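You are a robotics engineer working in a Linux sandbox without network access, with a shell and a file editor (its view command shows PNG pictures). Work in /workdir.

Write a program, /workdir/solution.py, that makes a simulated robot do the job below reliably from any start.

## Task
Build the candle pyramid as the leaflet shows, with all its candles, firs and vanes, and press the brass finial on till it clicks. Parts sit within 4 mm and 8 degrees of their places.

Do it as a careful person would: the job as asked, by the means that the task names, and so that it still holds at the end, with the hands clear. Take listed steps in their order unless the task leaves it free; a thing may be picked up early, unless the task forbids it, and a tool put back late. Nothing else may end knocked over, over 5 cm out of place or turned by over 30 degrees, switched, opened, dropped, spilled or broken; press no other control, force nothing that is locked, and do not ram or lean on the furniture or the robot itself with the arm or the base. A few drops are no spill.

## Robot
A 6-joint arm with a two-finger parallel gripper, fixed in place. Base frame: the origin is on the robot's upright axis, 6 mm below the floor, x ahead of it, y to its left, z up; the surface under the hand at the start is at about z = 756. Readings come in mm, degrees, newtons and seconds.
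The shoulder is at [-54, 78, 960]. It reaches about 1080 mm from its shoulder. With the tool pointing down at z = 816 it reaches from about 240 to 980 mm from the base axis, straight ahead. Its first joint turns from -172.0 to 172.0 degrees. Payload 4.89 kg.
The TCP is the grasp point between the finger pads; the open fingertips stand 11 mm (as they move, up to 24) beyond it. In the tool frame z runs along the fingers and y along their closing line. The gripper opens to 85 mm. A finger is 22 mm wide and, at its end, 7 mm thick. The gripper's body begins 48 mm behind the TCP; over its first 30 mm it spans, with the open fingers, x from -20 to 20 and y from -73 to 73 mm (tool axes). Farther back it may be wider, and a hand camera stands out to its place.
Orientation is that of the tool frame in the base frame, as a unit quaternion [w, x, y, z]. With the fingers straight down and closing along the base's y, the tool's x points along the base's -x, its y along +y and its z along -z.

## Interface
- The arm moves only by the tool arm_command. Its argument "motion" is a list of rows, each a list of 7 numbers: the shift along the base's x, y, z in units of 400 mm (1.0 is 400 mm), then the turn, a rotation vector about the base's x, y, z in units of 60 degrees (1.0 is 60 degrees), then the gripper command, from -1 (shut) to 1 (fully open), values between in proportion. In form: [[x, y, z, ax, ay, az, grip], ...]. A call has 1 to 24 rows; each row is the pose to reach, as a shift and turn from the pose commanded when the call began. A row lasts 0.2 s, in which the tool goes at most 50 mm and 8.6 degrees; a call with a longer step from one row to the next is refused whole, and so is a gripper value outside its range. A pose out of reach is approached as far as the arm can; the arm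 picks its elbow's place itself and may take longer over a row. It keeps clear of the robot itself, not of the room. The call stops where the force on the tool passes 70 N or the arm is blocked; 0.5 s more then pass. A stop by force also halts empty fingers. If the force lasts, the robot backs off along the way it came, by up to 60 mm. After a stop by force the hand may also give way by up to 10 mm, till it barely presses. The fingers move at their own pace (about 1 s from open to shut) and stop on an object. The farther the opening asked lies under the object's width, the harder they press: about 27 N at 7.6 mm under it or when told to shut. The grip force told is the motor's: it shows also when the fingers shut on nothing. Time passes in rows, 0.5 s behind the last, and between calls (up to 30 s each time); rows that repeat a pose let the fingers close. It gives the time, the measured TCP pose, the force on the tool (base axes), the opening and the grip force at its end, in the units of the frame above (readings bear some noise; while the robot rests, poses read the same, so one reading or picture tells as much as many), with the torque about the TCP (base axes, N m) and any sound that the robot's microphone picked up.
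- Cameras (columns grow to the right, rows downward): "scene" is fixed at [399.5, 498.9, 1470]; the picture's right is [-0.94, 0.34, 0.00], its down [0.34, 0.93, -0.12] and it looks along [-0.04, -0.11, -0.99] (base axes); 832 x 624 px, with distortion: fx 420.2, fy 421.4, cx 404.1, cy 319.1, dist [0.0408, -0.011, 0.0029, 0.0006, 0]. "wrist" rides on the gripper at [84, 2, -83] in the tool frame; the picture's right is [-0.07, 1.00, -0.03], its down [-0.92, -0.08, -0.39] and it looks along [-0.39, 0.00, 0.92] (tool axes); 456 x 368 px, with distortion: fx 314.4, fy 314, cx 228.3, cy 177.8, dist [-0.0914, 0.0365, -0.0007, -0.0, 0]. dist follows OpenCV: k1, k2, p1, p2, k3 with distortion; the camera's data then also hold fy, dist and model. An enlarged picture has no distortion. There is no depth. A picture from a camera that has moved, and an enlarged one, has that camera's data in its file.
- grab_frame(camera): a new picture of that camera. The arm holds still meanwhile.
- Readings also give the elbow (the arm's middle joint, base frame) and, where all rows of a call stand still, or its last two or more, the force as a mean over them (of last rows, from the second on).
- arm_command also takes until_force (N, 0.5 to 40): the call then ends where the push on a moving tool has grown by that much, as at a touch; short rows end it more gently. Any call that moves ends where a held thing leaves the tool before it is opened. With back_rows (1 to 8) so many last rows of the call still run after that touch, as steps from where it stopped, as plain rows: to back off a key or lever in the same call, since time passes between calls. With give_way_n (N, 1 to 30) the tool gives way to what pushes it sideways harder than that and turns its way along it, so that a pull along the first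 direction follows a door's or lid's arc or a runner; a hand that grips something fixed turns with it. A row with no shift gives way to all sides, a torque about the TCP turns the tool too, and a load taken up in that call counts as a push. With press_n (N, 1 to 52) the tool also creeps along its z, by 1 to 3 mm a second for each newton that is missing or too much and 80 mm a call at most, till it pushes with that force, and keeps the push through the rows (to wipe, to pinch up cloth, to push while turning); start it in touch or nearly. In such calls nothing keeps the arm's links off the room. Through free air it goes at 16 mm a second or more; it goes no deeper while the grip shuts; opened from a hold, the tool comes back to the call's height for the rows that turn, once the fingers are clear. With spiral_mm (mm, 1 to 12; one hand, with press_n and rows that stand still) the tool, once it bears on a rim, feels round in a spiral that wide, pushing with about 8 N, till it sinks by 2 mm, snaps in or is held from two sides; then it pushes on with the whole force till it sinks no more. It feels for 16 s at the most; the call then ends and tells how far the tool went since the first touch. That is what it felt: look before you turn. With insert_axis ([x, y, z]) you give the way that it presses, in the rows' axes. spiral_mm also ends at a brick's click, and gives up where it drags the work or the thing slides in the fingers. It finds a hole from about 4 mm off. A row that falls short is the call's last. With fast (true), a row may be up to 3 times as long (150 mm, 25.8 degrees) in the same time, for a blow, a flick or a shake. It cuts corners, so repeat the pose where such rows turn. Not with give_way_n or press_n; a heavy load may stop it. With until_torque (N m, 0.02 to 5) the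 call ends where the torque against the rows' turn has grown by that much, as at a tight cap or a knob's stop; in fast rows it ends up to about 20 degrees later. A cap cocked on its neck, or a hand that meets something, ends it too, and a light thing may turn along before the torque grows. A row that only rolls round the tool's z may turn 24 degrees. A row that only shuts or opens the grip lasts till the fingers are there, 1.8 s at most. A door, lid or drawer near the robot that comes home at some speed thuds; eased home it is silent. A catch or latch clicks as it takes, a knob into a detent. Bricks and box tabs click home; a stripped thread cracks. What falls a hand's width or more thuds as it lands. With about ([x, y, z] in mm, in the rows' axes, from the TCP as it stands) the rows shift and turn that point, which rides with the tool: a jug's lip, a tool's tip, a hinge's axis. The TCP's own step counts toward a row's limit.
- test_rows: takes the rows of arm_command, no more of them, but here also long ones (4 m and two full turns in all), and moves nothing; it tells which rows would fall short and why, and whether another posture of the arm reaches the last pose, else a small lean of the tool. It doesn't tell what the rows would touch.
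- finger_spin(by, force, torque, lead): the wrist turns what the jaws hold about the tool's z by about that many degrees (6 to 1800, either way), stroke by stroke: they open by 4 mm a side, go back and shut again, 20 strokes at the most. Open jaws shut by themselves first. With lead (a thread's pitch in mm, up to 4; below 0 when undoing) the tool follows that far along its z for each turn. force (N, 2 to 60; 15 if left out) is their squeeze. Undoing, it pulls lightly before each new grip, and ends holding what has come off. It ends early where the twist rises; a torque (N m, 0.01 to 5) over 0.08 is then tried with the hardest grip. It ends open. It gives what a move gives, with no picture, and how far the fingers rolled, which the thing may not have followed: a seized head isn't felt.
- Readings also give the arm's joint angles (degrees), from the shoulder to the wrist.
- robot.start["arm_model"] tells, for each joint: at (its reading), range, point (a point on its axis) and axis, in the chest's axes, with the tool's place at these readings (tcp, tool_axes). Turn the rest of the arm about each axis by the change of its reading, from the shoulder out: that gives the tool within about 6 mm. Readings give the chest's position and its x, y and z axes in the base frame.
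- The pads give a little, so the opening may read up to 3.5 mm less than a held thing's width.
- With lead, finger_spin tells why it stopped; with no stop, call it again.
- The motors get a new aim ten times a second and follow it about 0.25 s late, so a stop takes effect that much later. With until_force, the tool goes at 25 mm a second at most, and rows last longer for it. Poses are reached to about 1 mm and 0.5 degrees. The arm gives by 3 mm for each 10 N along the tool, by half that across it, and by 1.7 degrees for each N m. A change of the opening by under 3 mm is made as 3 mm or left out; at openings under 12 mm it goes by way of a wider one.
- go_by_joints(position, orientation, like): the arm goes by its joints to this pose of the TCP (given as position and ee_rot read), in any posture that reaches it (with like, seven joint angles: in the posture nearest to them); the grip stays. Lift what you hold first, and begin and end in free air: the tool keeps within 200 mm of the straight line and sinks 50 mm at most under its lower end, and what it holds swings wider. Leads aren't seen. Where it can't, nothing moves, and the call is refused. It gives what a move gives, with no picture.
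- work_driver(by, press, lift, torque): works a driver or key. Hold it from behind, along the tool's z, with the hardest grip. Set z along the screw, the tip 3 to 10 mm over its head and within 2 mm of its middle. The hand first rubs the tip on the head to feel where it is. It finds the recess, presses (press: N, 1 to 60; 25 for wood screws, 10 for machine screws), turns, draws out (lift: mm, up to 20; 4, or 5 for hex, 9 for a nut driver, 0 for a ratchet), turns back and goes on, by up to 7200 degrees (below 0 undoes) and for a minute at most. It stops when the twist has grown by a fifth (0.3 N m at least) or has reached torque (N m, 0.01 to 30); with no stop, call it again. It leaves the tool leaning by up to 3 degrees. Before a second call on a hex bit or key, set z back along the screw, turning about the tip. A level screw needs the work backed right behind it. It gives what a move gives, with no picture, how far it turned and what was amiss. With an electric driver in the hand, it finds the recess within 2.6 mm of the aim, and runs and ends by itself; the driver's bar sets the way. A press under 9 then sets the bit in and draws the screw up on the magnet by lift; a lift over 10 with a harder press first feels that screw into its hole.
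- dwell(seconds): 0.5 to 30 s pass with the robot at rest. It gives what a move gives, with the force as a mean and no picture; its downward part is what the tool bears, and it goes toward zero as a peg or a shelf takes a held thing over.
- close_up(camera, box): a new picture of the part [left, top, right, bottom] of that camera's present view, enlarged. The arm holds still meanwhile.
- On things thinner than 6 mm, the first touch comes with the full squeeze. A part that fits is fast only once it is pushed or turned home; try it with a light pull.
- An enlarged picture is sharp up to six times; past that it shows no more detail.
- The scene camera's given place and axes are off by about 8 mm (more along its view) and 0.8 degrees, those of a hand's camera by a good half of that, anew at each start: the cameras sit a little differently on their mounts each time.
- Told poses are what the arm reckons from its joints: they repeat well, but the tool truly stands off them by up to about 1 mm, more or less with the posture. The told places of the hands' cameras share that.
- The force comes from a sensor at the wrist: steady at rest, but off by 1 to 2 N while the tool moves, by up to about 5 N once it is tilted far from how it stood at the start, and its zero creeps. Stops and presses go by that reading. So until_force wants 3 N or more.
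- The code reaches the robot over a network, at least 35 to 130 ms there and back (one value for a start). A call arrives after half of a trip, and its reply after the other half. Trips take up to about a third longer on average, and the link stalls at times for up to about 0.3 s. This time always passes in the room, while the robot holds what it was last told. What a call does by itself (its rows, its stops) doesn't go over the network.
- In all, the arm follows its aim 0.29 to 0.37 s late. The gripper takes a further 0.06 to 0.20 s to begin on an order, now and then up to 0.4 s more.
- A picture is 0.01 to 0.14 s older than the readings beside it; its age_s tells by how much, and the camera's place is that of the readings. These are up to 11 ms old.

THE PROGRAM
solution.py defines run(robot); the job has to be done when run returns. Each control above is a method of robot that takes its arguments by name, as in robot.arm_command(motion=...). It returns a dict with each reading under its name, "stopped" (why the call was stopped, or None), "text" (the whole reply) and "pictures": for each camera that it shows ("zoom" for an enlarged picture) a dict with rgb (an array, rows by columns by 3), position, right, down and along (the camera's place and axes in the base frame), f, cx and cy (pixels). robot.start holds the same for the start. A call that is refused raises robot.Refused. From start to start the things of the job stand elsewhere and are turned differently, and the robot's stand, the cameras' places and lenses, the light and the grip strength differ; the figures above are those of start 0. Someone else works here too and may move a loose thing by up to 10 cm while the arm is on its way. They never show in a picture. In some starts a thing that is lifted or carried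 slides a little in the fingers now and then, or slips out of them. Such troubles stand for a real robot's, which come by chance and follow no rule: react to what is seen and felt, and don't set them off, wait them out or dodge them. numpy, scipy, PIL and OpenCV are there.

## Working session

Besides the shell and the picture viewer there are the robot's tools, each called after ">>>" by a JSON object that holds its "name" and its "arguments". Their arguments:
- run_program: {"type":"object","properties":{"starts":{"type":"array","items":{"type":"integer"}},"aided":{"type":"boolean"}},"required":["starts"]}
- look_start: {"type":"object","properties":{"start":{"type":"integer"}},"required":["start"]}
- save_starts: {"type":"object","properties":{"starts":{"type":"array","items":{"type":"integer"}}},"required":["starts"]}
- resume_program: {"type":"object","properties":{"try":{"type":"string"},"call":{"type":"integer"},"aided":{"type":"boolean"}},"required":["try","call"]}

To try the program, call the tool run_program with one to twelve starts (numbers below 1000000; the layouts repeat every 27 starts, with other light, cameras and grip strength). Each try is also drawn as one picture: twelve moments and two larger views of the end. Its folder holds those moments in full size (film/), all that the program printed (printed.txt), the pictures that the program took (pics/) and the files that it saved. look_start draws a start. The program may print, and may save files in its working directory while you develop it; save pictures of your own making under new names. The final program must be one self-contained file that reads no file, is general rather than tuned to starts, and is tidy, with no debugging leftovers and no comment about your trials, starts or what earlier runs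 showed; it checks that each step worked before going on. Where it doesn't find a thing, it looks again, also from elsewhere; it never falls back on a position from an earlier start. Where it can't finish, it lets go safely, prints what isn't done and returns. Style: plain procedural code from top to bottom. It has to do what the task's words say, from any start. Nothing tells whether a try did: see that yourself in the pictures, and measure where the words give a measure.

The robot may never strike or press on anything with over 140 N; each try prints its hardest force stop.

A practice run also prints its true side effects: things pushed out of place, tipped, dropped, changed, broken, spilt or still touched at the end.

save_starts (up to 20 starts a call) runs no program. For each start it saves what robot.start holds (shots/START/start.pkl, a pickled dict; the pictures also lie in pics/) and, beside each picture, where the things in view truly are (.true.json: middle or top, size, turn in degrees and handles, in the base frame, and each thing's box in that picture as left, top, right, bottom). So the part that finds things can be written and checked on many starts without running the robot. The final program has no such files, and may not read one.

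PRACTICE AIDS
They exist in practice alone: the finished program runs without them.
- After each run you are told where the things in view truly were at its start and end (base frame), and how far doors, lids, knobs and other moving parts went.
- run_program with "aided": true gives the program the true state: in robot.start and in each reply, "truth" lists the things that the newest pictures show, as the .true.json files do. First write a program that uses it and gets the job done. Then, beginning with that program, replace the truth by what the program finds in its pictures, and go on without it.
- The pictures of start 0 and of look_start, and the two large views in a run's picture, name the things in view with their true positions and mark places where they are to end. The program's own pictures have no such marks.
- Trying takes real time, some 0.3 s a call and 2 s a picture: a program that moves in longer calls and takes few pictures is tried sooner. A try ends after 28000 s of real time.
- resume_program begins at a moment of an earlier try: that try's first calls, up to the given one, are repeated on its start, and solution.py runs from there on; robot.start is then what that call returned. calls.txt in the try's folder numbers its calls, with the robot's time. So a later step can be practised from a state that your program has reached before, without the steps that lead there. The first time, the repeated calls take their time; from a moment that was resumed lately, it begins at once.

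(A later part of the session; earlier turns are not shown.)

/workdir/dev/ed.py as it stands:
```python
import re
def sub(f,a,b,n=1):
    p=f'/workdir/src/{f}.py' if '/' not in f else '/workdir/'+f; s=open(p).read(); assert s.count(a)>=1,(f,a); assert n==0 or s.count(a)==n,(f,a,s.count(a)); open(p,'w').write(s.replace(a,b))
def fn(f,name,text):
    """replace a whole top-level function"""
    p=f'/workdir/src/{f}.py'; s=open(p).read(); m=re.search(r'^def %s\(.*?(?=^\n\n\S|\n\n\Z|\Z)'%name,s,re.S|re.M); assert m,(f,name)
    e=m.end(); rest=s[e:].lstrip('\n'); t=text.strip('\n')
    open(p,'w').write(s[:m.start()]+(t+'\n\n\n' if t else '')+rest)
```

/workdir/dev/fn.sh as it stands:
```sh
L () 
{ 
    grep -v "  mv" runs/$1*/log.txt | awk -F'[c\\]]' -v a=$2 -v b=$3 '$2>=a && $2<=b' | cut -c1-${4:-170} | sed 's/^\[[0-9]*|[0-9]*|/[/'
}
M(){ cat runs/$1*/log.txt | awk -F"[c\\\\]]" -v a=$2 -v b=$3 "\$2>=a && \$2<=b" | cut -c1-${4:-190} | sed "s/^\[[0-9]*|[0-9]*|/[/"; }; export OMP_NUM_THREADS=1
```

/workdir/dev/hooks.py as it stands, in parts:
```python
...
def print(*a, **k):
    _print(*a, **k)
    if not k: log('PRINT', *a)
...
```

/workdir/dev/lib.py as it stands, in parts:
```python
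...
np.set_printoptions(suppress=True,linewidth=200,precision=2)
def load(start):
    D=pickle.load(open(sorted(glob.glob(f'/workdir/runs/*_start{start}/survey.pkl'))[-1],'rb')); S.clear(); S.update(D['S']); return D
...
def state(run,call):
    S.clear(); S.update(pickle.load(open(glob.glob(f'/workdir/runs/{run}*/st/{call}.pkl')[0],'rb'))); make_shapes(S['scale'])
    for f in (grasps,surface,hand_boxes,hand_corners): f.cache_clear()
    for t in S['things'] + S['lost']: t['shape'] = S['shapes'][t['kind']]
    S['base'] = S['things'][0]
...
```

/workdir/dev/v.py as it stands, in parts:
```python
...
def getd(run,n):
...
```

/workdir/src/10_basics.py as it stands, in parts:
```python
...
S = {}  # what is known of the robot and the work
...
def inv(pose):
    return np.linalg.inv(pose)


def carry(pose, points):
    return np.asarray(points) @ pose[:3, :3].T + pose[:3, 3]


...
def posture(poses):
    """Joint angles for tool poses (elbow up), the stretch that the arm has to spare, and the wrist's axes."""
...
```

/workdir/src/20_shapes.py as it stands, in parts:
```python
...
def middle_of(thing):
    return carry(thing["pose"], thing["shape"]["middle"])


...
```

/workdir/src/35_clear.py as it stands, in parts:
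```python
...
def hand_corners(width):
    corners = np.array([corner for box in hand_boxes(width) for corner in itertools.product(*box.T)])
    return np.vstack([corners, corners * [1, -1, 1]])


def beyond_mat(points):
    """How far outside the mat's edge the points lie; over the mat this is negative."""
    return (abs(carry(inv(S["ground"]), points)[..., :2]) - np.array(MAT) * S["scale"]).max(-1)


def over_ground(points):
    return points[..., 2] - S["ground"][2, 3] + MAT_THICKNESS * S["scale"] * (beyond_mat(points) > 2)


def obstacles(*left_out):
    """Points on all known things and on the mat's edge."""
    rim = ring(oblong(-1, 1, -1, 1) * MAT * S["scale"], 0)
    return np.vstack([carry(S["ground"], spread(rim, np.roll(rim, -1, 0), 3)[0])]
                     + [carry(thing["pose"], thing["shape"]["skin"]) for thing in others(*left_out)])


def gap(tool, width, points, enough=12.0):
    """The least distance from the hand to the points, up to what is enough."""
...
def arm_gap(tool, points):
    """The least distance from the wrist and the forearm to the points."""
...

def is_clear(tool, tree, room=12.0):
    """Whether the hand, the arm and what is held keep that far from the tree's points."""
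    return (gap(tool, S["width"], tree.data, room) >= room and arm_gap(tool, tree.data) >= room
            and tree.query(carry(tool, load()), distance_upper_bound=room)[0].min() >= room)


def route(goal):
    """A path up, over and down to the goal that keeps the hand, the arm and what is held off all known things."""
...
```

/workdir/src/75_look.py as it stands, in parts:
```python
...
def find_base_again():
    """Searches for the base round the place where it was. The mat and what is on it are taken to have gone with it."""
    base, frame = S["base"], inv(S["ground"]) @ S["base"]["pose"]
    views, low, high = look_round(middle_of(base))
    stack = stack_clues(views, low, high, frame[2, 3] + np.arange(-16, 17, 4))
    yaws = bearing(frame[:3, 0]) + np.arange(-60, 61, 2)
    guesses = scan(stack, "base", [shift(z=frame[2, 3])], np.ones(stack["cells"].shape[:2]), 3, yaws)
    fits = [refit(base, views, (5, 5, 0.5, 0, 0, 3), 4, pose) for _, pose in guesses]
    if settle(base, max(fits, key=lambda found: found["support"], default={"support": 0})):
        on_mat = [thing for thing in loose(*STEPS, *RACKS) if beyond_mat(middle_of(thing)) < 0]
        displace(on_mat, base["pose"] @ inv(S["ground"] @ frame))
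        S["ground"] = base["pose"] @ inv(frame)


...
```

```bash
cd /workdir; . dev/fn.sh; M 022_start245 276 460 175
```

```text
[c276] #37 fit turntable 2 d[-0.01  0.21 -0.02] r[ 0.2  0.2 -0. ] s0.85 m0.85 n104 tilt0.1 z20.9
[c276] #38 fit turntable 2 d[ 0. -0.  0.] r[0. 0. 0.] s0.85 m0.85 n104 tilt0.1 z20.9
[c276] seated turntable [0.12 0.24 0.19] tilt 0.1 yaw 0.0
[c276] ===== fir
[c280] #39 fit fir 2 d[0.31 0.17 0.11] r[ 0.  -0.  -1.9] s0.61 m0.76 n119 tilt0.1 z0.3
[c280] plan fir [ 105. -142.   26.] cost 47 w 21.6 lean 45 seat None tip [ 0.   0.  12.2]
[c283] #40 fit fir 1 d[-0.07 -0.19 -0.01] r[-0. -0.  0.] s0.78 m0.98 n60 tilt0.1 z0.3
[c284]   mv {'until_force': 6} [609.6 426.1 806.2] e [0.  0.2 0.3] F [-1.  -2.   1.7] T [0.09, 0.1, 0.21] w 28.7  
[c285]   mv {'until_force': 5} [609.4 425.9 789.8] e [-0.2  0.  -0.1] F [-1.3 -2.4  1.4] T [0.13, 0.02, 0.23] w 28.7  
[c288]   mv {'until_force': 8} [609.6 426.  812.3] e [0.1 0.1 0.4] F [-1.5 -2.3  0.6] T [0.14, -0.03, 0.18] w 20.9  
[c289] #41 hold d[-0.1   0.04 -0.04] r[-0.4  0.  -0.1] s0.69 g0.01 | slid d[-0.27  0.05  0.16] r[-0.2  0.4  0. ] s0.70 g0.01 
[c292] #42 hold d[0.06 0.21 0.1 ] r[-0.2  0.  -0.1] s0.71 g0.04 | slid d[0.07 0.21 0.15] r[-0.1  0.7 -0. ] s0.74 g0.05 
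[c293]   mv {'until_force': 5} [409.3 500.7 788. ] e [ 0.2  0.3 -0.3] F [-0.6 -0.3  1.1] T [0.01, -0.28, -0.09] w 20.9  
[c294]   mv {'until_force': 3} [409.3 500.5 785.2] e [0.2 0.1 0.9] F [ 0.  -0.2  1.5] T [0.02, -0.24, -0.04] w 20.9 stopped in row 9: the force on the tool changed by 
[c300] #43 fit fir 2 d[-0.16  0.2   0.04] r[ 0.3 -1.1 -0.4] s0.78 m0.97 n104 tilt102.2 z15.2
[c300] ===== fir
[c306] #44 fit fir 2 d[ 0.24 -0.35 -0.19] r[ 0.5 -0.3 -0. ] s0.68 m0.85 n96 tilt102.3 z15.0
[c306] plan fir [-120.  -90.    9.] cost 48 w 21.6 lean 57 seat None tip [ 0.6  0.6 11.4]
[c309] #45 fit fir 1 d[-0.44  0.06 -0.  ] r[-0.  -0.  -0.1] s0.70 m0.88 n51 tilt102.3 z15.0
[c310]   mv {'until_force': 6} [408.  500.3 800.8] e [ 0.5 -0.1  0.5] F [-0.2 -0.3  1. ] T [0.03, -0.21, -0.06] w 28.4  
[c311]   mv {'until_force': 5} [407.8 500.3 783.7] e [ 0.1 -0.4 -0.6] F [-0.1 -0.5  1.2] T [0.01, -0.22, -0.07] w 28.4  
[c314]   mv {'until_force': 8} [407.7 500.5 805.9] e [-0.  -0.1 -0.2] F [-0.2 -0.2  0.7] T [0.03, -0.21, -0.07] w 20.9  
[c315] #46 hold d[-0.24 -0.05 -0.14] r[ 0.5  0.  -0.4] s0.70 g0.25 | slid d[-1.02 -0.01  0.49] r[ 0.5 -1.3 -0.4] s0.73 g0.27 
[c316]   mv  [451.4 489.1 808.3] e [ 0.1  0.1 -0.5] F [-0.9 -1.6  1.5] T [0.02, 0.05, 0.15] w 20.9  {'heard': 'thud'}
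[c317] #47 hold d[-0.15 -0.07 -0.07] r[-0.1  0.1 -0.2] s0.69 g-0.03 | slid d[-0.49 -0.06  0.26] r[ 0.   0.3 -0.1] s0.73 g0.00 
[c318]   mv {'until_force': 5} [451.1 489.  792. ] e [-0.1 -0.1  0.4] F [-1.  -2.   1.4] T [0.07, 0.04, 0.17] w 20.9  
[c319]   mv {'until_force': 3} [450.7 488.9 788.9] e [-0.5 -0.2  1.3] F [-1.1 -2.2  1.8] T [0.08, 0.03, 0.17] w 20.9 stopped in row 10: the force on the tool changed b
[c325] #48 fit fir 2 d[ 0.31  0.58 -0.92] r[-0.3  0.3  0.8] s0.57 m0.71 n119 tilt0.2 z-0.7
[c325] ===== fir
[c327] #49 fit pillar 1 d[-0.13 -0.19 -0.02] r[-0.8 -0.6 -0. ] s0.08 m0.04 n48 tilt1.0 z-0.5
[c331] #50 fit pillar 2 d[-0.5   0.89  5.09] r[-9.3  3.5 -0.2] s0.06 m0.04 n98 tilt10.0 z5.9
[c341] #51 search pillar [(array([282., -56.,  61.]), 0.51), (array([334., -98.,  61.]), 0.57)]
[c346] #52 fit fir 2 d[ 0.16 -0.71  0.34] r[-0.5 -0.7 -0.1] s0.69 m0.86 n119 tilt0.2 z-8.7
[c346] plan fir [ 173. -169.   18.] cost 10 w 21.6 lean 0 seat 2 tip [0.  0.  9.7]
[c350] #53 fit fir 1 d[0.08 1.42 0.02] r[-0.1  0.   0. ] s0.64 m0.79 n60 tilt0.1 z-8.6
[c351]   mv {'until_force': 6} [689.5 403.9 802. ] e [ 0.1 -0.1  0.1] F [-0.2  0.5 -0.3] T [-0.1, -0.02, 0.0] w 28.1  
[c352]   mv {'until_force': 5} [689.6 403.9 785.8] e [ 0.2 -0.1 -0.1] F [-0.2  0.1  0.3] T [-0.02, -0.02, 0.01] w 28.1  
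[c355]   mv {'until_force': 8} [689.6 404.1 807.6] e [ 0.2  0.1 -0.3] F [-0.2  0.3 -0.2] T [-0.05, -0.03, -0.01] w 21.5  
[c356] #54 hold d[-0.06 -0.19 -0.09] r[-0.1  0.3  0. ] s0.70 g0.06 | slid d[ 0.03 -0.19 -0.2 ] r[-0.1  0.4  0. ] s0.72 g0.06 
[c360] #55 fit turntable 2 d[0.92 0.09 0.02] r[ 0.  -0.  -6.3] s0.03 m0.02 n98 tilt0.1 z20.9
[c369] #56 fit base 4 d[50.64  6.06  0.16] r[-0.  -0.   0.9] s0.45 m0.42 n205 tilt0.0 z17.8
[c369] #57 fit base 4 d[92.63  3.46  0.24] r[-0.  -0.   0.9] s0.23 m0.18 n204 tilt0.0 z17.9
[c369] #58 fit base 4 d[53.15 46.69  0.19] r[-0.  -0.   0.8] s0.15 m0.11 n205 tilt0.0 z17.9
[c370] #59 hold d[ 0.74 -0.03  0.88] r[-1.4 -0.   1.2] s0.12 g0.12 | slid d[1.83 1.96 7.78] r[ 3.  -8.3 -0.1] s0.24 g0.24 
[c370] PRINT Setback: the fir can't be made out in the fingers.
[c373]   mv {'until_force': 4} [441.7 524.5 793.7] e [0.2 0.3 3.4] F [0.  0.  0.7] T [-0.01, 0.0, 0.01] w 21.5 stopped in row 17: the force on the tool changed by as m
[c376] ===== fir
[c378] #60 fit fir 1 d[ 0.9 -0.3  0.1] r[-0.   0.2 -0. ] s0.03 m0.00 n60 tilt0.4 z-0.5
[c382] #61 fit fir 2 d[0.13 5.09 8.67] r[ 14.8 -11.7  -4.3] s0.01 m0.00 n118 tilt18.6 z10.0
[c396] #62 fit fir 2 d[0.5  0.05 0.25] r[-3.3  1.8  0.8] s0.76 m0.95 n103 tilt102.5 z15.2
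[c396] #63 search fir [(array([318.,  96.,  17.]), 0.63), (array([-135.,  -75.,   26.]), 0.61), (array([ -74., -133.,    9.]), 0.55)]
[c400] #64 fit fir 2 d[ 0.98 -0.1  -4.03] r[ 3.2 -3.7  0. ] s0.01 m0.00 n119 tilt4.6 z-4.5
[c400] PRINT Setback: a fir is not where it was.
[c402] ===== fir
[c416] #65 fit fir 2 d[ 0.19  0.11 -0.31] r[-0.4 -2.6 -1.3] s0.68 m0.86 n107 tilt102.6 z15.3
[c416] #66 search fir [(array([318.,  96.,  17.]), 0.63), (array([ -74., -133.,    9.]), 0.55), (array([-167., -119.,    9.]), 0.55)]
[c422] #67 fit fir 2 d[-0.08 -0.26  0.43] r[-0.5  0.8  0.4] s0.70 m0.88 n96 tilt102.8 z15.8
[c422] plan fir [ -74. -133.    9.] cost 15 w 21.6 lean 6 seat None tip [ 5.4  0.  13.2]
[c425] #68 fit fir 1 d[-0.31 -0.09 -0.01] r[ 0.  0. -0.] s0.75 m0.94 n48 tilt102.8 z15.8
[c426]   mv {'until_force': 6} [492.3 473.2 807.4] e [ 0.3 -0.4  0.4] F [0.5 0.5 0.4] T [-0.05, 0.05, -0.04] w 28.4  
[c427]   mv {'until_force': 5} [490.8 472.4 791. ] e [-0.1 -0.1 -0. ] F [0.3 0.2 0.5] T [-0.03, 0.04, -0.02] w 28.4  
[c430]   mv {'until_force': 8} [490.8 472.6 813.1] e [-0.1  0.1  0.1] F [-0.2  0.7 -0.1] T [-0.1, -0.02, -0.02] w 21.2  
[c431] #69 hold d[ 0.01 -0.05  0.07] r[-0.  -0.1 -0.2] s0.76 g0.05 | slid d[-0.35 -0.02  0.42] r[ 0.  -0.4 -0.2] s0.79 g0.08 
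[c433] #70 hold d[-0.02 -0.37  0.05] r[-0.   0.   0.1] s0.74 g-0.01 | slid d[-0.41 -0.36  0.43] r[ 0.1 -0.1  0.1] s0.77 g-0.01 
[c434]   mv {'until_force': 5} [531.4 516.  793.6] e [-0.4  0.1 -0.5] F [0.2 0.2 0.6] T [-0.04, 0.04, 0.0] w 21.2  
[c435]   mv {'until_force': 3} [531.4 515.6 791.4] e [-0.4 -0.3  1.3] F [0.1 0.3 1.2] T [-0.06, -0.01, -0.02] w 21.2 stopped in row 9: the force on the tool changed b
[c442] #71 fit fir 2 d[-3.13  0.5  -1.25] r[-1.7 -4.8  2. ] s0.65 m0.81 n111 tilt101.5 z13.9
[c442] ===== fir
[c448] #72 fit fir 2 d[-0.1  -0.7  -0.08] r[ 0.  -0.2  0.1] s0.68 m0.86 n96 tilt102.6 z15.2
[c448] plan fir [-167. -120.    9.] cost 25 w 21.6 lean 17 seat None tip [ 2.4 -0.6 12.7]
[c451] #73 fit fir 1 d[-0.03 -0.09  0.  ] r[0. 0. 0.] s0.78 m0.98 n47 tilt102.6 z15.2
[c452]   mv {'until_force': 6} [417.5 495.2 808. ] e [0.6 0.1 0. ] F [-0.5  0.9  0.4] T [-0.09, -0.11, 0.0] w 28.4  
[c453]   mv {'until_force': 5} [411.9 494.3 793.2] e [-0.4 -0.2  0.5] F [0.2 0.6 0.7] T [-0.05, -0.04, 0.01] w 28.4  
[c456]   mv {'until_force': 8} [412.1 494.7 814.5] e [-0.1  0.3 -0.3] F [ 0.2  0.5 -0.3] T [-0.06, -0.02, -0.04] w 21.2  
[c457] #74 hold d[0.01 0.08 0.03] r[ 0.   0.  -0.4] s0.79 g0.03 | slid d[-0.36  0.09  0.41] r[ 0.  -0.1 -0.4] s0.80 g0.05 
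[c458]   mv  [443.  494.1 813.1] e [ 0.2  0.  -0.3] F [0.6 0.4 0.6] T [-0.08, 0.06, 0.0] w 9.9 stopped in row 16: the held thing left the tool; the command {'stopped 
[c458] PRINT Setback: a fir slipped out of the fingers.
[c460] ===== fir
```

View /workdir/runs/022_start245/film.png

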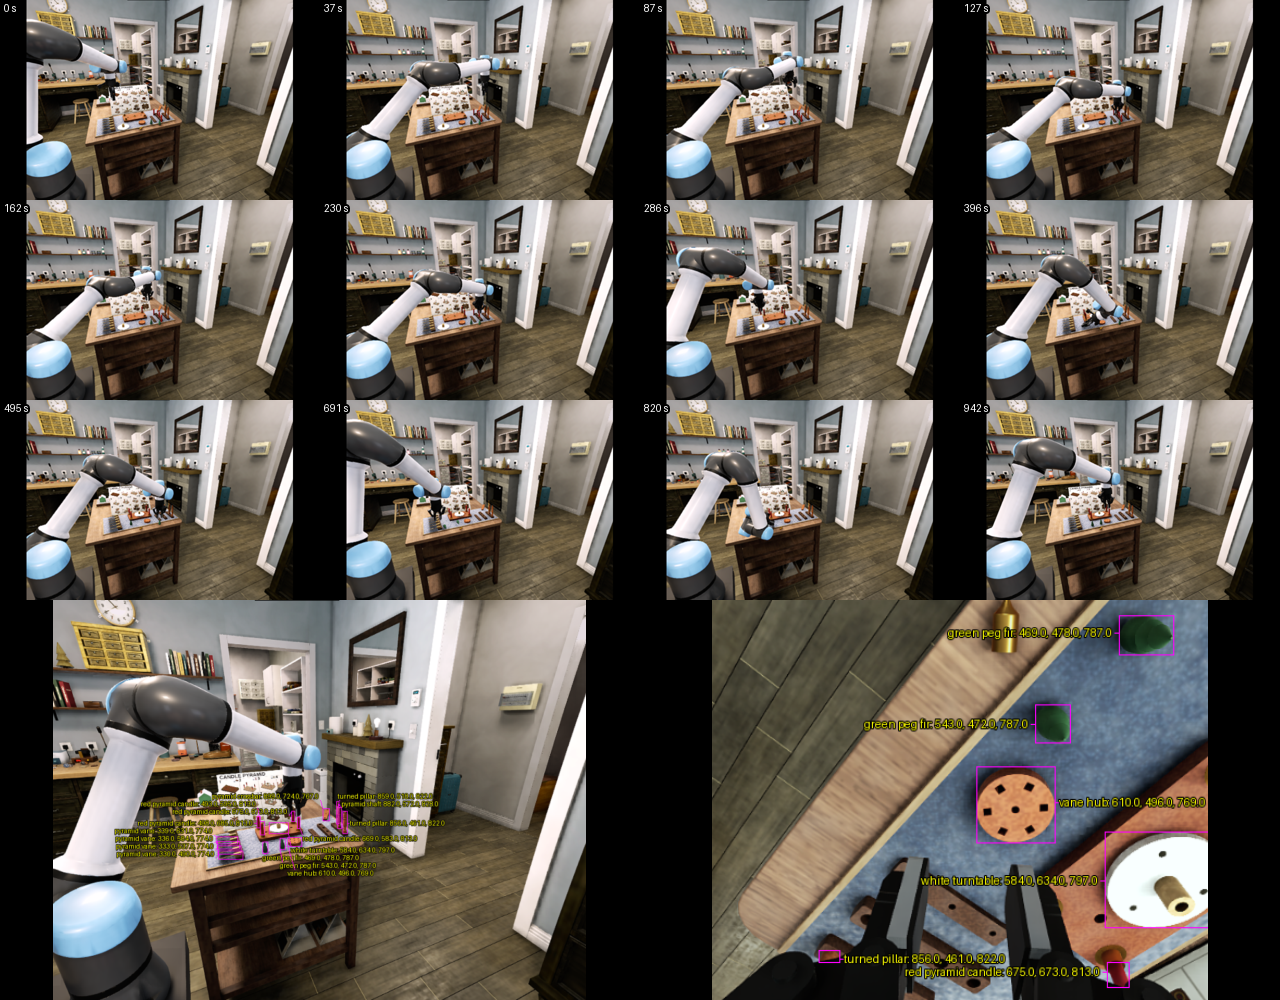

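```bash
cd /workdir; sed -n 312,320p runs/022_start245/calls.txt | cut -c1-400; ls runs/022_start245 runs/022_start245/film; grep -l "fit base 4" runs/*/log.txt
```

```text
312 427.0 s arm_command
313 427.0 s close_up
314 429.7 s arm_command
315 429.7 s close_up
316 435.4 s arm_command
317 435.4 s close_up
318 437.4 s arm_command
319 440.0 s arm_command
320 441.4 s arm_command
runs/022_start245:
calls.txt
d
film
film.png
log.txt
pics
printed.txt
solution.py
st

runs/022_start245/film:
00_0s.png
01_37s.png
02_87s.png
03_127s.png
04_162s.png
05_230s.png
06_286s.png
07_396s.png
08_495s.png
09_691s.png
10_820s.png
11_942s.png
runs/017_start171/log.txt
runs/019_start193/log.txt
runs/019_start197/log.txt
runs/019_start198/log.txt
runs/022_start245/log.txt
```

```bash
cd /workdir; . dev/fn.sh; for r in 017_start171 019_start193 019_start197 019_start198; do echo $r; grep -m1 -B12 "fit base 4" runs/$r/log.txt | grep -v "  mv" | cut -c1-150; done; cat > /tmp/w2.py <<'E'
exec(open('/workdir/dev/v.py').read())
state('022_start245',300)
a=getd('022_start245',46); b=getd('022_start245',47)
A=a['views'][0]['hand']; B=b['views'][0]['hand']
t=b['me']; S['held']=t; t['in hand']=inv(B)@t['pose']; S['aim']=S['tool']=A; S['width']=20.9
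pts=obstacles(t)
for p in [A]+route(B):
    (j,),_,(side,),(link,)=posture(p); wrist=carry(p,-Z*S['hand'])
    ch=np.array([wrist, wrist+S['wrist']*link, wrist+S['wrist']*link-127*side])
    print(carry(inv(S['ground']),p[:3,3]).round(),j.round(),'arm %.0f'%arm_gap(p,pts),'hand %.0f'%gap(p,21,pts,40),'gr %.0f'%over_ground(carry(p,hand_corners(21))).min(),carry(inv(S['ground']),ch).round().tolist())
E
python3 /tmp/w2.py
```

```text
017_start171
[417|700|c301] #41 fit finial 1 d[ 0.64 -0.21 -0.05] r[ 0.  -0.   0.1] s0.00 m0.00 n37 tilt90.8 z13.0
[423|704|c305] #42 fit finial 2 d[ 0.38  7.07 -4.83] r[   6.3  -22.1 -174. ] s0.02 m0.00 n100 tilt79.5 z4.5
[438|716|c315] #43 search pillar [(array([263.,   7.,  62.]), np.float64(0.62)), (array([152.,  83.,  62.]), np.float64(0.69))]
[451|729|c325] #44 search shaft [(array([ 166., -108.,   -0.]), np.float64(0.52))]
[467|741|c335] #45 search finial []
[479|749|c340] #46 fit fir 2 d[ 0.5  -0.4  -0.07] r[ 0.3  0.7 -0.6] s0.65 m0.82 n119 tilt0.1 z-8.4
[479|750|c340] plan fir [ 323. -184.   18.] cost 11 w 22.1 lean 0 seat 1 tip [-0.  0. 10.]
[491|757|c344] #47 fit fir 1 d[-0.5  -0.02 -0.  ] r[-0.  0.  0.] s0.74 m0.92 n59 tilt0.1 z-8.4
[500|764|c350] #48 hold d[-0.23 -0.2  -0.27] r[-0.1  0.1  0.1] s0.74 g0.02 | slid d[-0.69 -0.24  0.12] r[0.  0.1 0. ] s0.76 g0.07 
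[512|775|c355] #49 fit turntable 2 d[-0.01 -0.95  0.25] r[-0.1 -0.   4.7] s0.03 m0.03 n105 tilt0.1 z20.7
[524|789|c364] #50 fit base 4 d[ 109.04 -109.72   -0.24] r[-0.  0.  2.] s0.16 m0.16 n200 tilt0.0 z17.1
019_start193
[1854|2942|c1090] PRINT Setback: the vane is not in its place.
[1860|2946|c1092] ===== vane
[1868|2956|c1098] #175 fit vane 2 d[-0.03  0.07 -0.43] r[0.2 0.  0. ] s0.71 m0.71 n101 tilt3.2 z168.6
[1868|2957|c1098] plan vane [-32.  98. 160.] cost 45 w 13.1 lean 36 seat 2 tip [9.2 1.3 9.8]
[1873|2960|c1101] #176 fit vane 1 d[ 0.06 -0.11 -0.  ] r[0. 0. 0.] s0.76 m0.76 n50 tilt3.2 z168.6
[1885|2989|c1108] #177 hold d[ 1.1  -0.63 -1.29] r[-2.4 -0.3  1.5] s0.59 | slid d[ 1.05 -0.21 -1.24] r[-15.   -0.8  -4.3] s0.70 SLID d[ 1.05 -0.21 -1.
[1885|2991|c1109] #178 hold d[-0.03 -0.11 -0.07] r[ 0.5 -0.   0.3] s0.68 g-0.00 | slid d[-0.03 -0.09 -0.14] r[ 0.4 -0.1  0.3] s0.68 g0.02 
[1891|3005|c1113] #179 fit hub 2 d[ 0.08 -0.77 -0.36] r[0.1 7.6 4.3] s0.09 m0.07 n112 tilt7.2 z151.7
[1908|3041|c1122] #180 fit base 4 d[-0.27 -0.55  0.13] r[-0. -0.  0.] s0.50 m0.50 n190 tilt0.0 z17.8
019_start197
[2348|3549|c1306] #216 fit vane 2 d[ 1.26  0.96 -7.03] r[-6.6 -7.7 -0.4] s0.28 m0.28 n100 tilt9.6 z-6.4
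[2353|3554|c1310] #217 fit vane 2 d[ 0.39  2.25 -6.77] r[-1.2  0.2 -0.7] s0.25 m0.25 n105 tilt6.0 z-6.0
[2353|3554|c1310] PRINT Setback: no vane can be found.
[2357|3557|c1312] ===== vane
[2422|3615|c1350] #218 fit vane 2 d[-0.02  0.17 -0.37] r[-0.3  0.   0.1] s0.75 m0.75 n101 tilt12.1 z1.8
[2422|3615|c1350] plan vane [-122.  -49.    4.] cost 34 w 11.1 lean 23 seat 2 tip [7.6 0.  8.9]
[2428|3620|c1353] #219 fit vane 1 d[ 0.02 -0.13  0.  ] r[-0.  -0.   0.1] s0.80 m0.80 n52 tilt12.1 z1.8
[2438|3630|c1359] #220 hold d[-0.13 -0.64 -0.15] r[-0.4 -0.1  1.2] s0.52 g0.04 | slid d[ 0.52 -0.64 -3.2 ] r[ -0.3 -13.    1.3] s0.60 g0.27 
[2445|3638|c1363] #221 fit hub 2 d[-1.59 -0.84 -0.21] r[-3.3  4.8  0. ] s0.05 m0.04 n114 tilt6.2 z151.6
[2459|3654|c1371] #222 fit base 4 d[-0.3  -1.32  0.29] r[-0.  -0.  -0.2] s0.55 m0.55 n194 tilt0.0 z18.0
019_start198
[673|1123|c391] #60 search pillar [(array([263.,   7.,  62.]), 0.58), (array([183.,  21.,  63.]), 0.64)]
[706|1152|c405] #61 fit hub 2 d[ 0.95 -4.46  5.6 ] r[ 0.4 -4.7 -1.6] s0.41 m0.32 n105 tilt85.1 z38.0
[706|1152|c405] #62 fit hub 2 d[-0.   -0.09  0.08] r[ 0. -0.  0.] s0.41 m0.32 n105 tilt85.1 z38.1
[706|1152|c405] #63 search hub [(array([185.,   6.,  37.]), 0.35)]
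[712|1157|c409] #64 fit fir 2 d[-0.11 -0.15  0.6 ] r[-0.3  0.  -0.4] s0.66 m0.83 n119 tilt0.3 z-8.1
[712|1158|c409] plan fir [ 128. -174.   19.] cost 12 w 22.1 lean 0 seat 1 tip [ 0.  0. 10.]
[718|1162|c412] #65 fit fir 1 d[ 0.23  0.05 -0.  ] r[ 0.  0. -0.] s0.67 m0.83 n59 tilt0.3 z-8.1
[730|1172|c418] #66 hold d[-0.01 -0.11  0.04] r[-0.2 -0.1  0. ] s0.71 g-0.00 | slid d[-0.24 -0.1   0.31] r[-0.2 -0.1 -0. ] s0.73 g0.03 
[741|1184|c423] #67 fit turntable 2 d[-0.44 -0.   -0.2 ] r[-0.  -0.  -2.8] s0.02 m0.02 n99 tilt0.2 z20.5
[756|1205|c432] #68 fit base 4 d[-106.54  148.46    0.33] r[-0.  -0.  -7.6] s0.50 m0.50 n184 tilt0.0 z18.2Traceback (most recent call last):
  File "/tmp/w2.py", line 7, in <module>
    for p in [A]+route(B):
                 ~~~~~^^^
  File "/workdir/src/35_clear.py", line 81, in route
    hull, tree = np.vstack([hand_corners(round(S["width"])), load()]), cKDTree(obstacles(S["held"]))
                                                             ~~~~^^
TypeError: load() missing 1 required positional argument: 'start'
```

View /workdir/runs/022_start245/film/07_396s.png

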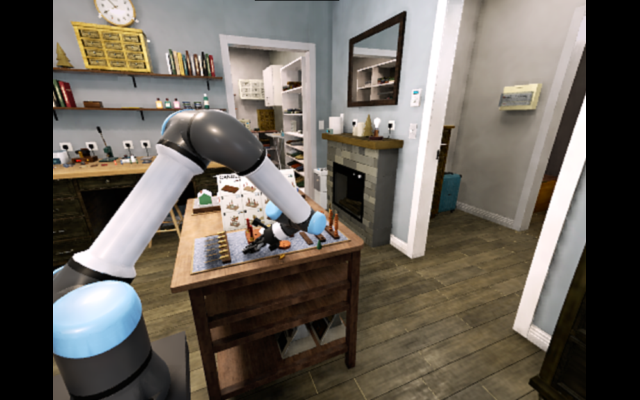

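```bash
cd /workdir; sed -i 's/^def load(start):/def load0(start):/' dev/lib.py; python3 /tmp/w2.py; python3 - <<'E'
import pickle,glob
d=pickle.load(open(sorted(glob.glob('/workdir/shots/*/start.pkl'))[0],'rb')); print(d['arm_model'])
E
```

```text
[-115.  -93.   45.] [24. 41. 96. 99. 43. 42.] arm 35 hand 39 gr 23 [[59.0, -200.0, 175.0], [-11.0, -239.0, 236.0], [51.0, -350.0, 236.0]]
[-115.  -93.   64.] [24. 39. 96. 97. 43. 42.] arm 35 hand 40 gr 42 [[59.0, -200.0, 194.0], [-11.0, -239.0, 255.0], [51.0, -350.0, 255.0]]
[-115.  -93.   83.] [24. 37. 95. 95. 43. 42.] arm 35 hand 40 gr 61 [[59.0, -200.0, 213.0], [-11.0, -239.0, 274.0], [51.0, -350.0, 274.0]]
[-115.  -93.   83.] [24. 37. 95. 95. 43. 42.] arm 35 hand 40 gr 61 [[59.0, -200.0, 213.0], [-11.0, -239.0, 274.0], [51.0, -350.0, 274.0]]
[-116.  -94.   69.] [ 25.  37.  97. 101.  45.  39.] arm 35 hand 40 gr 44 [[49.0, -196.0, 213.0], [-24.0, -237.0, 267.0], [39.0, -348.0, 267.0]]
[-116.  -95.   55.] [ 26.  37.  99. 108.  48.  37.] arm 35 hand 40 gr 28 [[39.0, -192.0, 214.0], [-37.0, -237.0, 261.0], [28.0, -346.0, 261.0]]
[-114.  -95.   43.] [ 27.  36. 101. 114.  51.  34.] arm 35 hand 37 gr 15 [[28.0, -188.0, 215.0], [-50.0, -236.0, 255.0], [16.0, -345.0, 255.0]]
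[-112.  -95.   33.] [ 28.  36. 103. 120.  53.  32.] arm 35 hand 27 gr 3 [[17.0, -186.0, 217.0], [-64.0, -236.0, 248.0], [4.0, -344.0, 248.0]]
[-109.  -95.   24.] [ 28.  36. 105. 127.  56.  29.] arm 35 hand 21 gr -6 [[4.0, -184.0, 219.0], [-77.0, -236.0, 243.0], [-8.0, -343.0, 243.0]]
[-105.  -94.   18.] [ 29.  36. 106. 133.  58.  27.] arm 35 hand 19 gr -13 [[-9.0, -182.0, 222.0], [-91.0, -237.0, 237.0], [-20.0, -343.0, 237.0]]
[-100.  -93.   13.] [ 30.  35. 108. 140.  61.  24.] arm 35 hand 17 gr -18 [[-22.0, -182.0, 225.0], [-104.0, -238.0, 231.0], [-33.0, -343.0, 231.0]]
[-95. -92.  11.] [ 31.  35. 110. 146.  64.  22.] arm 35 hand 17 gr -19 [[-37.0, -182.0, 228.0], [-118.0, -240.0, 226.0], [-45.0, -343.0, 226.0]]
[-90. -92.  11.] [ 32.  35. 112. 152.  66.  19.] arm 35 hand 17 gr -18 [[-51.0, -183.0, 231.0], [-132.0, -242.0, 221.0], [-57.0, -344.0, 221.0]]
[-86. -91.  13.] [ 32.  34. 114. 159.  69.  17.] arm 35 hand 18 gr -16 [[-67.0, -185.0, 235.0], [-146.0, -244.0, 217.0], [-69.0, -346.0, 217.0]]
[-81. -90.  18.] [ 33.  34. 116. 165.  72.  14.] arm 35 hand 22 gr -13 [[-83.0, -188.0, 239.0], [-159.0, -247.0, 212.0], [-82.0, -347.0, 212.0]]
[-77. -90.  24.] [ 34.  34. 117. 172.  74.  11.] arm 35 hand 27 gr -6 [[-100.0, -192.0, 243.0], [-173.0, -250.0, 208.0], [-94.0, -350.0, 208.0]]
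[-74. -90.  33.] [ 35.  34. 119. 178.  77.   9.] arm 35 hand 35 gr 3 [[-117.0, -196.0, 246.0], [-187.0, -254.0, 204.0], [-107.0, -352.0, 204.0]]
[-72. -92.  44.] [ 36.  33. 121. 185.  79.   6.] arm 35 hand 40 gr 15 [[-134.0, -202.0, 250.0], [-201.0, -258.0, 200.0], [-119.0, -355.0, 200.0]]
[-70. -94.  57.] [ 36.  33. 123. 191.  82.   4.] arm 35 hand 40 gr 29 [[-152.0, -208.0, 254.0], [-214.0, -262.0, 197.0], [-131.0, -358.0, 197.0]]
[-70. -97.  72.] [ 37.  33. 125. 197.  85.   1.] arm 35 hand 40 gr 45 [[-170.0, -216.0, 257.0], [-228.0, -267.0, 194.0], [-143.0, -362.0, 194.0]]
[ -71. -101.   88.] [ 38.  33. 127. 204.  87.  -1.] arm 35 hand 40 gr 63 [[-189.0, -224.0, 261.0], [-241.0, -272.0, 191.0], [-156.0, -366.0, 191.0]]
[ -71. -101.   88.] [ 38.  33. 127. 204.  87.  -1.] arm 35 hand 40 gr 63 [[-189.0, -224.0, 261.0], [-241.0, -272.0, 191.0], [-156.0, -366.0, 191.0]]
[ -71. -101.   68.] [ 38.  36. 126. 207.  87.  -1.] arm 35 hand 40 gr 43 [[-189.0, -224.0, 240.0], [-241.0, -272.0, 170.0], [-156.0, -366.0, 170.0]]
[ -71. -101.   48.] [ 38.  39. 126. 210.  87.  -1.] arm 35 hand 31 gr 23 [[-189.0, -224.0, 220.0], [-241.0, -272.0, 150.0], [-156.0, -366.0, 150.0]]
{'at': [55.5, -0.54, 0.0, 100.26, 99.72, 90.0, 55.48], 'range': [[-170.0, 170.0], [-95.0, 112.0], [0.0, 0.0], [2.0, 164.0], [-66.0, 273.0], [-170.0, 170.0], [-175.0, 175.0]], 'point': [[60.0, 0.0, 0.0], [-53.7, 78.2, 0.0], [-53.7, 78.2, 0.0], [52.0, 0.7, 425.0], [270.8, 319.1, 358.8], [166.2, 391.0, 358.8], [222.8, 473.4, 258.7]], 'axis': [[0.0, 0.0, 1.0], [-0.8241, 0.5664, 0.0], [0.0, 0.0, 0.0], [-0.8241, 0.5664, 0.0], [0.8241, -0.5664, 0.0], [-0.5664, -0.8241, 0.0002], [-0.0001, -0.0001, -1.0]], 'slides': [False, False, False, False, False, False, False], 'tcp': [222.8, 473.4, 116.7], 'tool_axes': [[-1.0, -0.0004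, 0.0001], [-0.0004, 1.0, -0.0001], [-0.0001, -0.0001, -1.0]]}
```

```bash
cd /workdir; . dev/fn.sh; cat > /tmp/e.py <<'E'
exec(open('/workdir/dev/ed.py').read())
fn('35_clear','is_clear','''
def is_clear(tool, tree, room=12.0):
    """Whether the hand, the arm and what is held keep that far from the ground and from the tree's points."""
    return (over_ground(carry(tool, np.vstack([hand_corners(round(S["width"])), load()]))).min() >= room
            and gap(tool, S["width"], tree.data, room) >= room and arm_gap(tool, tree.data) >= room
            and tree.query(carry(tool, load()), distance_upper_bound=room)[0].min() >= room)
''')
sub('75_look','if beyond_mat(middle_of(thing)) < 0]','if beyond_mat(middle_of(thing)) < 0 and thing is not S["held"]]')
E
python3 /tmp/e.py; grep -B8 -A2 "PRINT Setback" runs/022_start248/log.txt | cut -c1-220; for s in 250 251; do echo; grep -B8 -A12 "PRINT Setback" runs/022_start$s/log.txt | grep -v "  mv" | cut -c1-180; done; echo; grep -A1000 -m1 "===== finial" runs/022_start263/log.txt | head -48 | cut -c1-200
```

```text
[393|616|c290] #40 fit fir 2 d[ 0.13 -0.32  0.15] r[ 0.3 -0.1 -0. ] s0.72 m0.90 n96 tilt102.2 z14.9
[393|617|c290] plan fir [-122.  -93.    9.] cost 47 w 22.6 lean 57 seat None tip [ 0.7  0.4 11.9]
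[398|621|c293] #41 fit fir 1 d[0.28 0.03 0.  ] r[-0.  -0.  -0.2] s0.74 m0.92 n50 tilt102.2 z14.9
[400|623|c294]   mv {'until_force': 6} [421.7 371.9 799.8] e [ 0.1 -0.2 -0. ] F [-2.1 -0.2 -2.6] T [0.24, 0.1, -0.15] w 29.2  
[403|624|c295]   mv {'until_force': 5} [422.  371.8 783.9] e [0.7 0.1 0. ] F [-2.1 -0.7 -2.3] T [0.26, 0.06, -0.22] w 29.2  
[407|633|c298]   mv {'until_force': 8} [421.6 371.6 805.5] e [ 0.1 -0.1 -0.4] F [-1.9 -0.3 -3. ] T [0.27, 0.15, -0.18] w 22.1  
[407|634|c299] #42 hold d[-0.02  0.07 -0.09] r[-0.6 -0.1  0.5] s0.74 g0.26 | slid d[ 0.47  0.05 -0.59] r[-0.6  0.5  0.5] s0.77 g0.31 
[411|642|c300]   mv  [460.1 375.1 790.1] e [-10.    5.  -18.7] F [-1.  -1.7  3.4] T [-0.15, -0.11, -0.03] w 22.1 stopped in row 13: the force on the tool passed its limit at {'stops so far': '1, the hardest at 93 N', 'st
[411|642|c300] PRINT Setback: the arm did not get to where it should.
[413|645|c301]   mv  [459.2 374.6 860.9] e [-0.9 -0.5  0.8] F [-0.5  1.1 -1.6] T [-0.02, -0.02, -0.02] w 22.1  {'stops so far': '1, the hardest at 93 N'}
[416|650|c302]   mv  [461.6 364.9 824.4] e [-0.3  0.2  0.3] F [-1.  -0.5 -0.8] T [0.08, -0.1, -0.01] w 22.1  {'stops so far': '1, the hardest at 93 N'}

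[402|611|c270] ===== fir
[415|627|c274] #37 fit fir 2 d[0.31 0.13 0.81] r[ 0.1  0.3 -1. ] s0.69 m0.87 n119 tilt0.1 z0.4
[415|629|c274] plan fir [ 110. -126.   26.] cost 46 w 21.7 lean 45 seat None tip [ 1.5  0.9 10.5]
[421|635|c277] #38 fit fir 1 d[-0.18 -0.34 -0.03] r[ 0. -0.  0.] s0.84 m1.05 n60 tilt0.1 z0.3
[432|650|c283] #39 hold d[ 0.32 -0.09  0.39] r[0.  0.  0.2] s0.78 g0.03 | slid d[-0.26 -0.1   1.11] r[-0.1 -0.   0.1] s0.84 g0.15 
[432|650|c283] PRINT Setback: the fir sits too badly in the fingers to be placed.
[447|667|c290] ===== fir
[452|672|c292] #40 fit pillar 1 d[0. 0. 0.] r[0. 0. 0.] s0.00 m0.00 n0 tilt0.1 z-0.4
[458|677|c296] #41 fit fir 2 d[0.14 0.05 0.39] r[-0.1  0.5  2. ] s0.69 m0.87 n119 tilt0.2 z-8.0
[458|678|c296] plan fir [ 354. -156.   18.] cost 11 w 21.7 lean 0 seat 0 tip [-0.   0.   9.8]
[463|682|c299] #42 fit fir 1 d[-0.05  0.03  0.  ] r[ 0. -0. -0.] s0.71 m0.89 n59 tilt0.1 z-8.0
[473|693|c305] #43 hold d[-0.07  0.01 -0.07] r[-0.1  0.1 -0.1] s0.65 g0.17 | slid d[ 0.36  0.05 -0.62] r[-0.2 -0.3  0. ] s0.66 g0.21 
[480|701|c309] #44 fit turntable 2 d[ 0.04  0.01 -0.17] r[-0.  0.  0.] s0.85 m0.85 n106 tilt0.2 z21.1

[404|711|c287] ===== fir
[415|725|c291] #41 fit fir 2 d[-0.12 -0.13  0.35] r[ 0.  -0.1  0.2] s0.57 m0.71 n119 tilt0.0 z-0.2
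[415|727|c291] plan fir [ 115. -150.   26.] cost 47 w 21.6 lean 45 seat None tip [ 1.7  0.5 10.4]
[422|735|c294] #42 fit fir 1 d[0.72 0.03 0.04] r[-0.  0.  0.] s0.78 m0.97 n60 tilt0.1 z-0.2
[432|750|c300] #43 hold d[-0.1   0.09 -0.18] r[ 0.1 -0.1  0.3] s0.69 g-0.01 | slid d[ 0.61  0.07 -0.95] r[-0.1  0.1  0.1] s0.72 g0.03 
[432|750|c300] PRINT Setback: the fir sits too badly in the fingers to be placed.
[447|769|c307] ===== fir
[457|781|c313] #44 fit fir 2 d[-0.13  0.17  0.8 ] r[0.2 0.1 0.9] s0.61 m0.76 n119 tilt0.2 z-0.0
[457|782|c313] plan fir [107. -55.  26.] cost 11 w 21.6 lean 0 seat 0 tip [ 0.  -0.   9.7]
[467|789|c317] #45 fit fir 1 d[ 0.13 -0.24  0.  ] r[ 0. -0. -0.] s0.65 m0.82 n59 tilt0.1 z-0.0
[477|803|c323] #46 hold d[-0.12  0.11 -0.13] r[-0.5  0.1 -0.3] s0.78 g0.11 | slid d[-0.17  0.11 -0.14] r[-0.5 -0.  -0. ] s0.79 g0.13 
[489|819|c328] #47 fit turntable 2 d[-0.14 -0.24  0.52] r[-0.2  0.1 -0. ] s0.84 m0.84 n97 tilt0.0 z21.3
[490|825|c330] #48 hold d[-0.09  0.08 -0.08] r[-0.  -0.1 -0.3] s0.54 g-0.23 | slid d[-0.58  0.09  0.46] r[ 0.   0.1 -0. ] s0.57 g-0.17 

[791|1197|c572] ===== finial
[800|1207|c578] #92 fit finial 2 d[-1.84 -0.83 -2.85] r[ 4.5  2.4 -4.3] s0.75 m1.25 n102 tilt89.6 z7.9
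[800|1221|c578] plan finial [244. -23.   7.] cost 35 w 16.7 lean 12 seat None tip [ 1.8 -1.8 20. ]
[817|1235|c581] #93 fit finial 1 d[-0.05 -0.19 -0.  ] r[-0. -0. -0.] s0.81 m1.35 n52 tilt89.6 z7.9
[818|1236|c582]   mv {'until_force': 6} [747.1 348.9 802.7] e [0.2 0.5 0. ] F [-0.6  0.2 -1.3] T [-0.02, -0.05, -0.01] w 23.9  
[820|1239|c583]   mv {'until_force': 5} [746.  348.3 799.7] e [ 2.4  1.1 12.6] F [-0.2  0.1  0.2] T [-0.02, 0.05, -0.01] w 23.9 stopped in row 5: the force on the tool changed by as much a 
[820|1239|c583] PRINT Setback: the fingers met something on the way to a finial.
[823|1246|c585] ===== finial
[841|1274|c591] #94 fit finial 2 d[ 0.03  0.24 -0.06] r[-0.1  0.2  0. ] s0.78 m1.30 n102 tilt89.6 z7.9
[841|1288|c591] plan finial [244. -23.   7.] cost 36 w 16.7 lean 13 seat None tip [ 1.8 -1.8 20. ]
[858|1299|c594] #95 fit finial 1 d[-0.1  -0.11  0.  ] r[-0. -0.  0.] s0.79 m1.32 n52 tilt89.6 z7.9
[859|1300|c595]   mv {'until_force': 6} [747.5 348.7 802.8] e [0.6 0.1 0.2] F [-0.2  0.  -1. ] T [-0.01, 0.02, -0.02] w 23.9  
[861|1304|c596]   mv {'until_force': 5} [746.2 348.7 799.7] e [ 2.5  1.3 12.7] F [-0.2 -0.1 -0.6] T [0.02, 0.0, -0.01] w 23.9 stopped in row 5: the force on the tool changed by as much a 
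[861|1304|c596] PRINT Setback: the fingers met something on the way to a finial.
[863|1309|c598] ===== finial
[886|1339|c605] #96 fit finial 2 d[-0.43  0.29  0.35] r[ 1.9 -1.9  0. ] s0.71 m1.19 n105 tilt90.7 z8.6
[886|1340|c605] plan finial [243. -23.   8.] cost 54 w 16.7 lean 51 seat None tip [-3.9  3.9 11.2]
[895|1347|c609] #97 fit finial 1 d[0.64 0.46 0.  ] r[-0.  -0.  -0.2] s0.77 m1.28 n52 tilt90.7 z8.6
[897|1348|c610]   mv {'until_force': 6} [749.2 340.  802.7] e [0.  0.6 0.1] F [ 2.3  1.3 -2.8] T [0.23, 0.32, 0.28] w 23.9  
[899|1351|c611]   mv {'until_force': 5} [747.8 338.5 792.9] e [1.3 0.1 6.1] F [ 2.9  1.  -2.3] T [0.3, 0.36, 0.3] w 23.9 stopped in row 9: the force on the tool changed by as much a 
[899|1351|c611] PRINT Setback: the fingers met something on the way to a finial.
[902|1357|c613] ===== crossbar
[912|1371|c619] #98 fit crossbar 2 d[ 0.19  0.08 -0.2 ] r[ 0.1 -0.   0. ] s0.82 m0.66 n104 tilt0.1 z-0.8
[912|1371|c619] plan crossbar [291. 142.   5.] cost 8 w 24.0 lean 0 seat 0 tip [0.  0.  3.1]
[915|1374|c622] #99 fit crossbar 1 d[-0.07  0.07  0.05] r[-0.  -0.  -0.1] s0.75 m0.67 n59 tilt0.1 z-0.8
[917|1375|c623]   mv {'until_force': 6} [816.7 501.6 800.8] e [ 0.3 -0.1  0.2] F [ 0.1  0.3 -0.2] T [-0.04, -0.01, -0.01] w 30.7  
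[920|1377|c624]   mv {'until_force': 5} [816.4 501.6 784.6] e [-0.  -0.2 -0. ] F [ 0.4  0.6 -0.1] T [-0.07, 0.06, -0.02] w 30.7  
[924|1385|c627]   mv {'until_force': 8} [816.6 501.9 806.5] e [ 0.2  0.2 -0.1] F [ 0.5 -0.4 -2.1] T [0.05, 0.06, -0.06] w 23.9  
[924|1386|c628] #100 hold d[-0.03 -0.22 -0.19] r[ 0.5 -0.  -0. ] s0.69 g-0.04 | slid d[ 0.09 -0.14 -1.03] r[0.2 0.5 0. ] s0.76 g-0.05 
[929|1397|c636] #101 fit pillar 2 d[-0.21  0.09  0.67] r[ 0.1 -0.1  0. ] s0.53 m0.66 n97 tilt0.1 z3.1
[929|1397|c636] #102 fit shaft 2 d[ 0.37  0.05 -0.14] r[ 0.  -0.1 -0. ] s0.73 m0.73 n99 tilt0.0 z36.8
[929|1397|c636] #103 fit pillar 2 d[ 0.15 -0.35  0.38] r[-0.  -0.1  0. ] s0.45 m0.56 n98 tilt0.1 z2.7
[931|1400|c638] #104 hold d[-0.14 -0.11 -0.14] r[ 0.  -0.2  0. ] s0.67 g-0.01 | slid d[-0.34 -0.03 -0.6 ] r[-0.5  0.1  0.1] s0.69 g0.02 
[933|1403|c639]   mv {'until_force': 5} [511.9 460.9 956.5] e [-0.  -0.2  0.2] F [ 0.1  0.2 -0.8] T [-0.02, 0.0, -0.02] w 23.9  
[935|1405|c641]   mv  [512.  461.  951.4] e [ 0.1 -0.1  0.2] F [ 0.   0.9 -1. ] T [-0.13, -0.03, -0.02] w 23.9  
[936|1406|c642]   mv  [512.  460.9 949.6] e [ 0.1 -0.2  0.9] F [-0.7  0.3 -0.3] T [-0.04, -0.11, -0.01] w 23.9  
[937|1407|c643]   mv  [512.2 461.1 946.1] e [ 0.3  0.  -0.1] F [ 0.3  1.  -0.3] T [-0.13, 0.03, -0.02] w 23.9  
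[938|1409|c644]   mv  [512.  460.9 944.1] e [ 0.1 -0.2  0.4] F [ 0.6  0.6 -0.3] T [-0.07, 0.08, -0.02] w 23.9  
[939|1410|c645]   mv  [512.  460.9 941. ] e [ 0.1 -0.2 -0.2] F [ 0.   0.2 -0.3] T [-0.03, 0.02, -0.03] w 23.9  
[940|1411|c646]   mv  [511.9 461.  938.6] e [-0.  -0.1 -0.1] F [-0.5  0.2 -0.7] T [-0.02, -0.09, -0.02] w 23.9  
[940|1412|c647]   mv  [512.2 460.8 936.8] e [ 0.3 -0.3  0.6] F [-0.2  0.7 -0.6] T [-0.09, -0.03, -0.03] w 23.9  
[941|1413|c648]   mv  [512.2 460.8 933.5] e [ 0.3 -0.3 -0.2] F [-0.2  0.2 -0.9] T [-0.02, -0.04, -0.02] w 23.9  
[942|1414|c649]   mv  [512.  461.  931.4] e [ 0.1 -0.1  0.2] F [-0.1  0.  -0.7] T [0.0, -0.02, -0.03] w 23.9  
[943|1415|c650]   mv  [512.  460.7 929.3] e [ 0.1 -0.4  0.6] F [0.2 0.  0.2] T [0.01, 0.03, -0.03] w 23.9  
[944|1416|c651]   mv  [512.2 460.9 926. ] e [ 0.3 -0.2 -0.2] F [ 0.6 -0.5 -0.4] T [0.07, 0.08, -0.01] w 23.9  
[945|1418|c652]   mv  [512.1 461.1 923.7] e [ 0.2  0.  -0. ] F [0.1 0.8 0.2] T [-0.11, 0.01, -0.02] w 23.9  
[946|1419|c653]   mv  [512.1 461.  921.8] e [ 0.2 -0.1  0.6] F [0.  0.6 0.3] T [-0.09, -0.02, -0.02] w 23.9  
[947|1420|c654]   mv  [512.2 460.9 918.5] e [ 0.3 -0.2 -0.2] F [ 0.2  0.8 -0.2] T [-0.12, 0.01, -0.03] w 23.9  
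```

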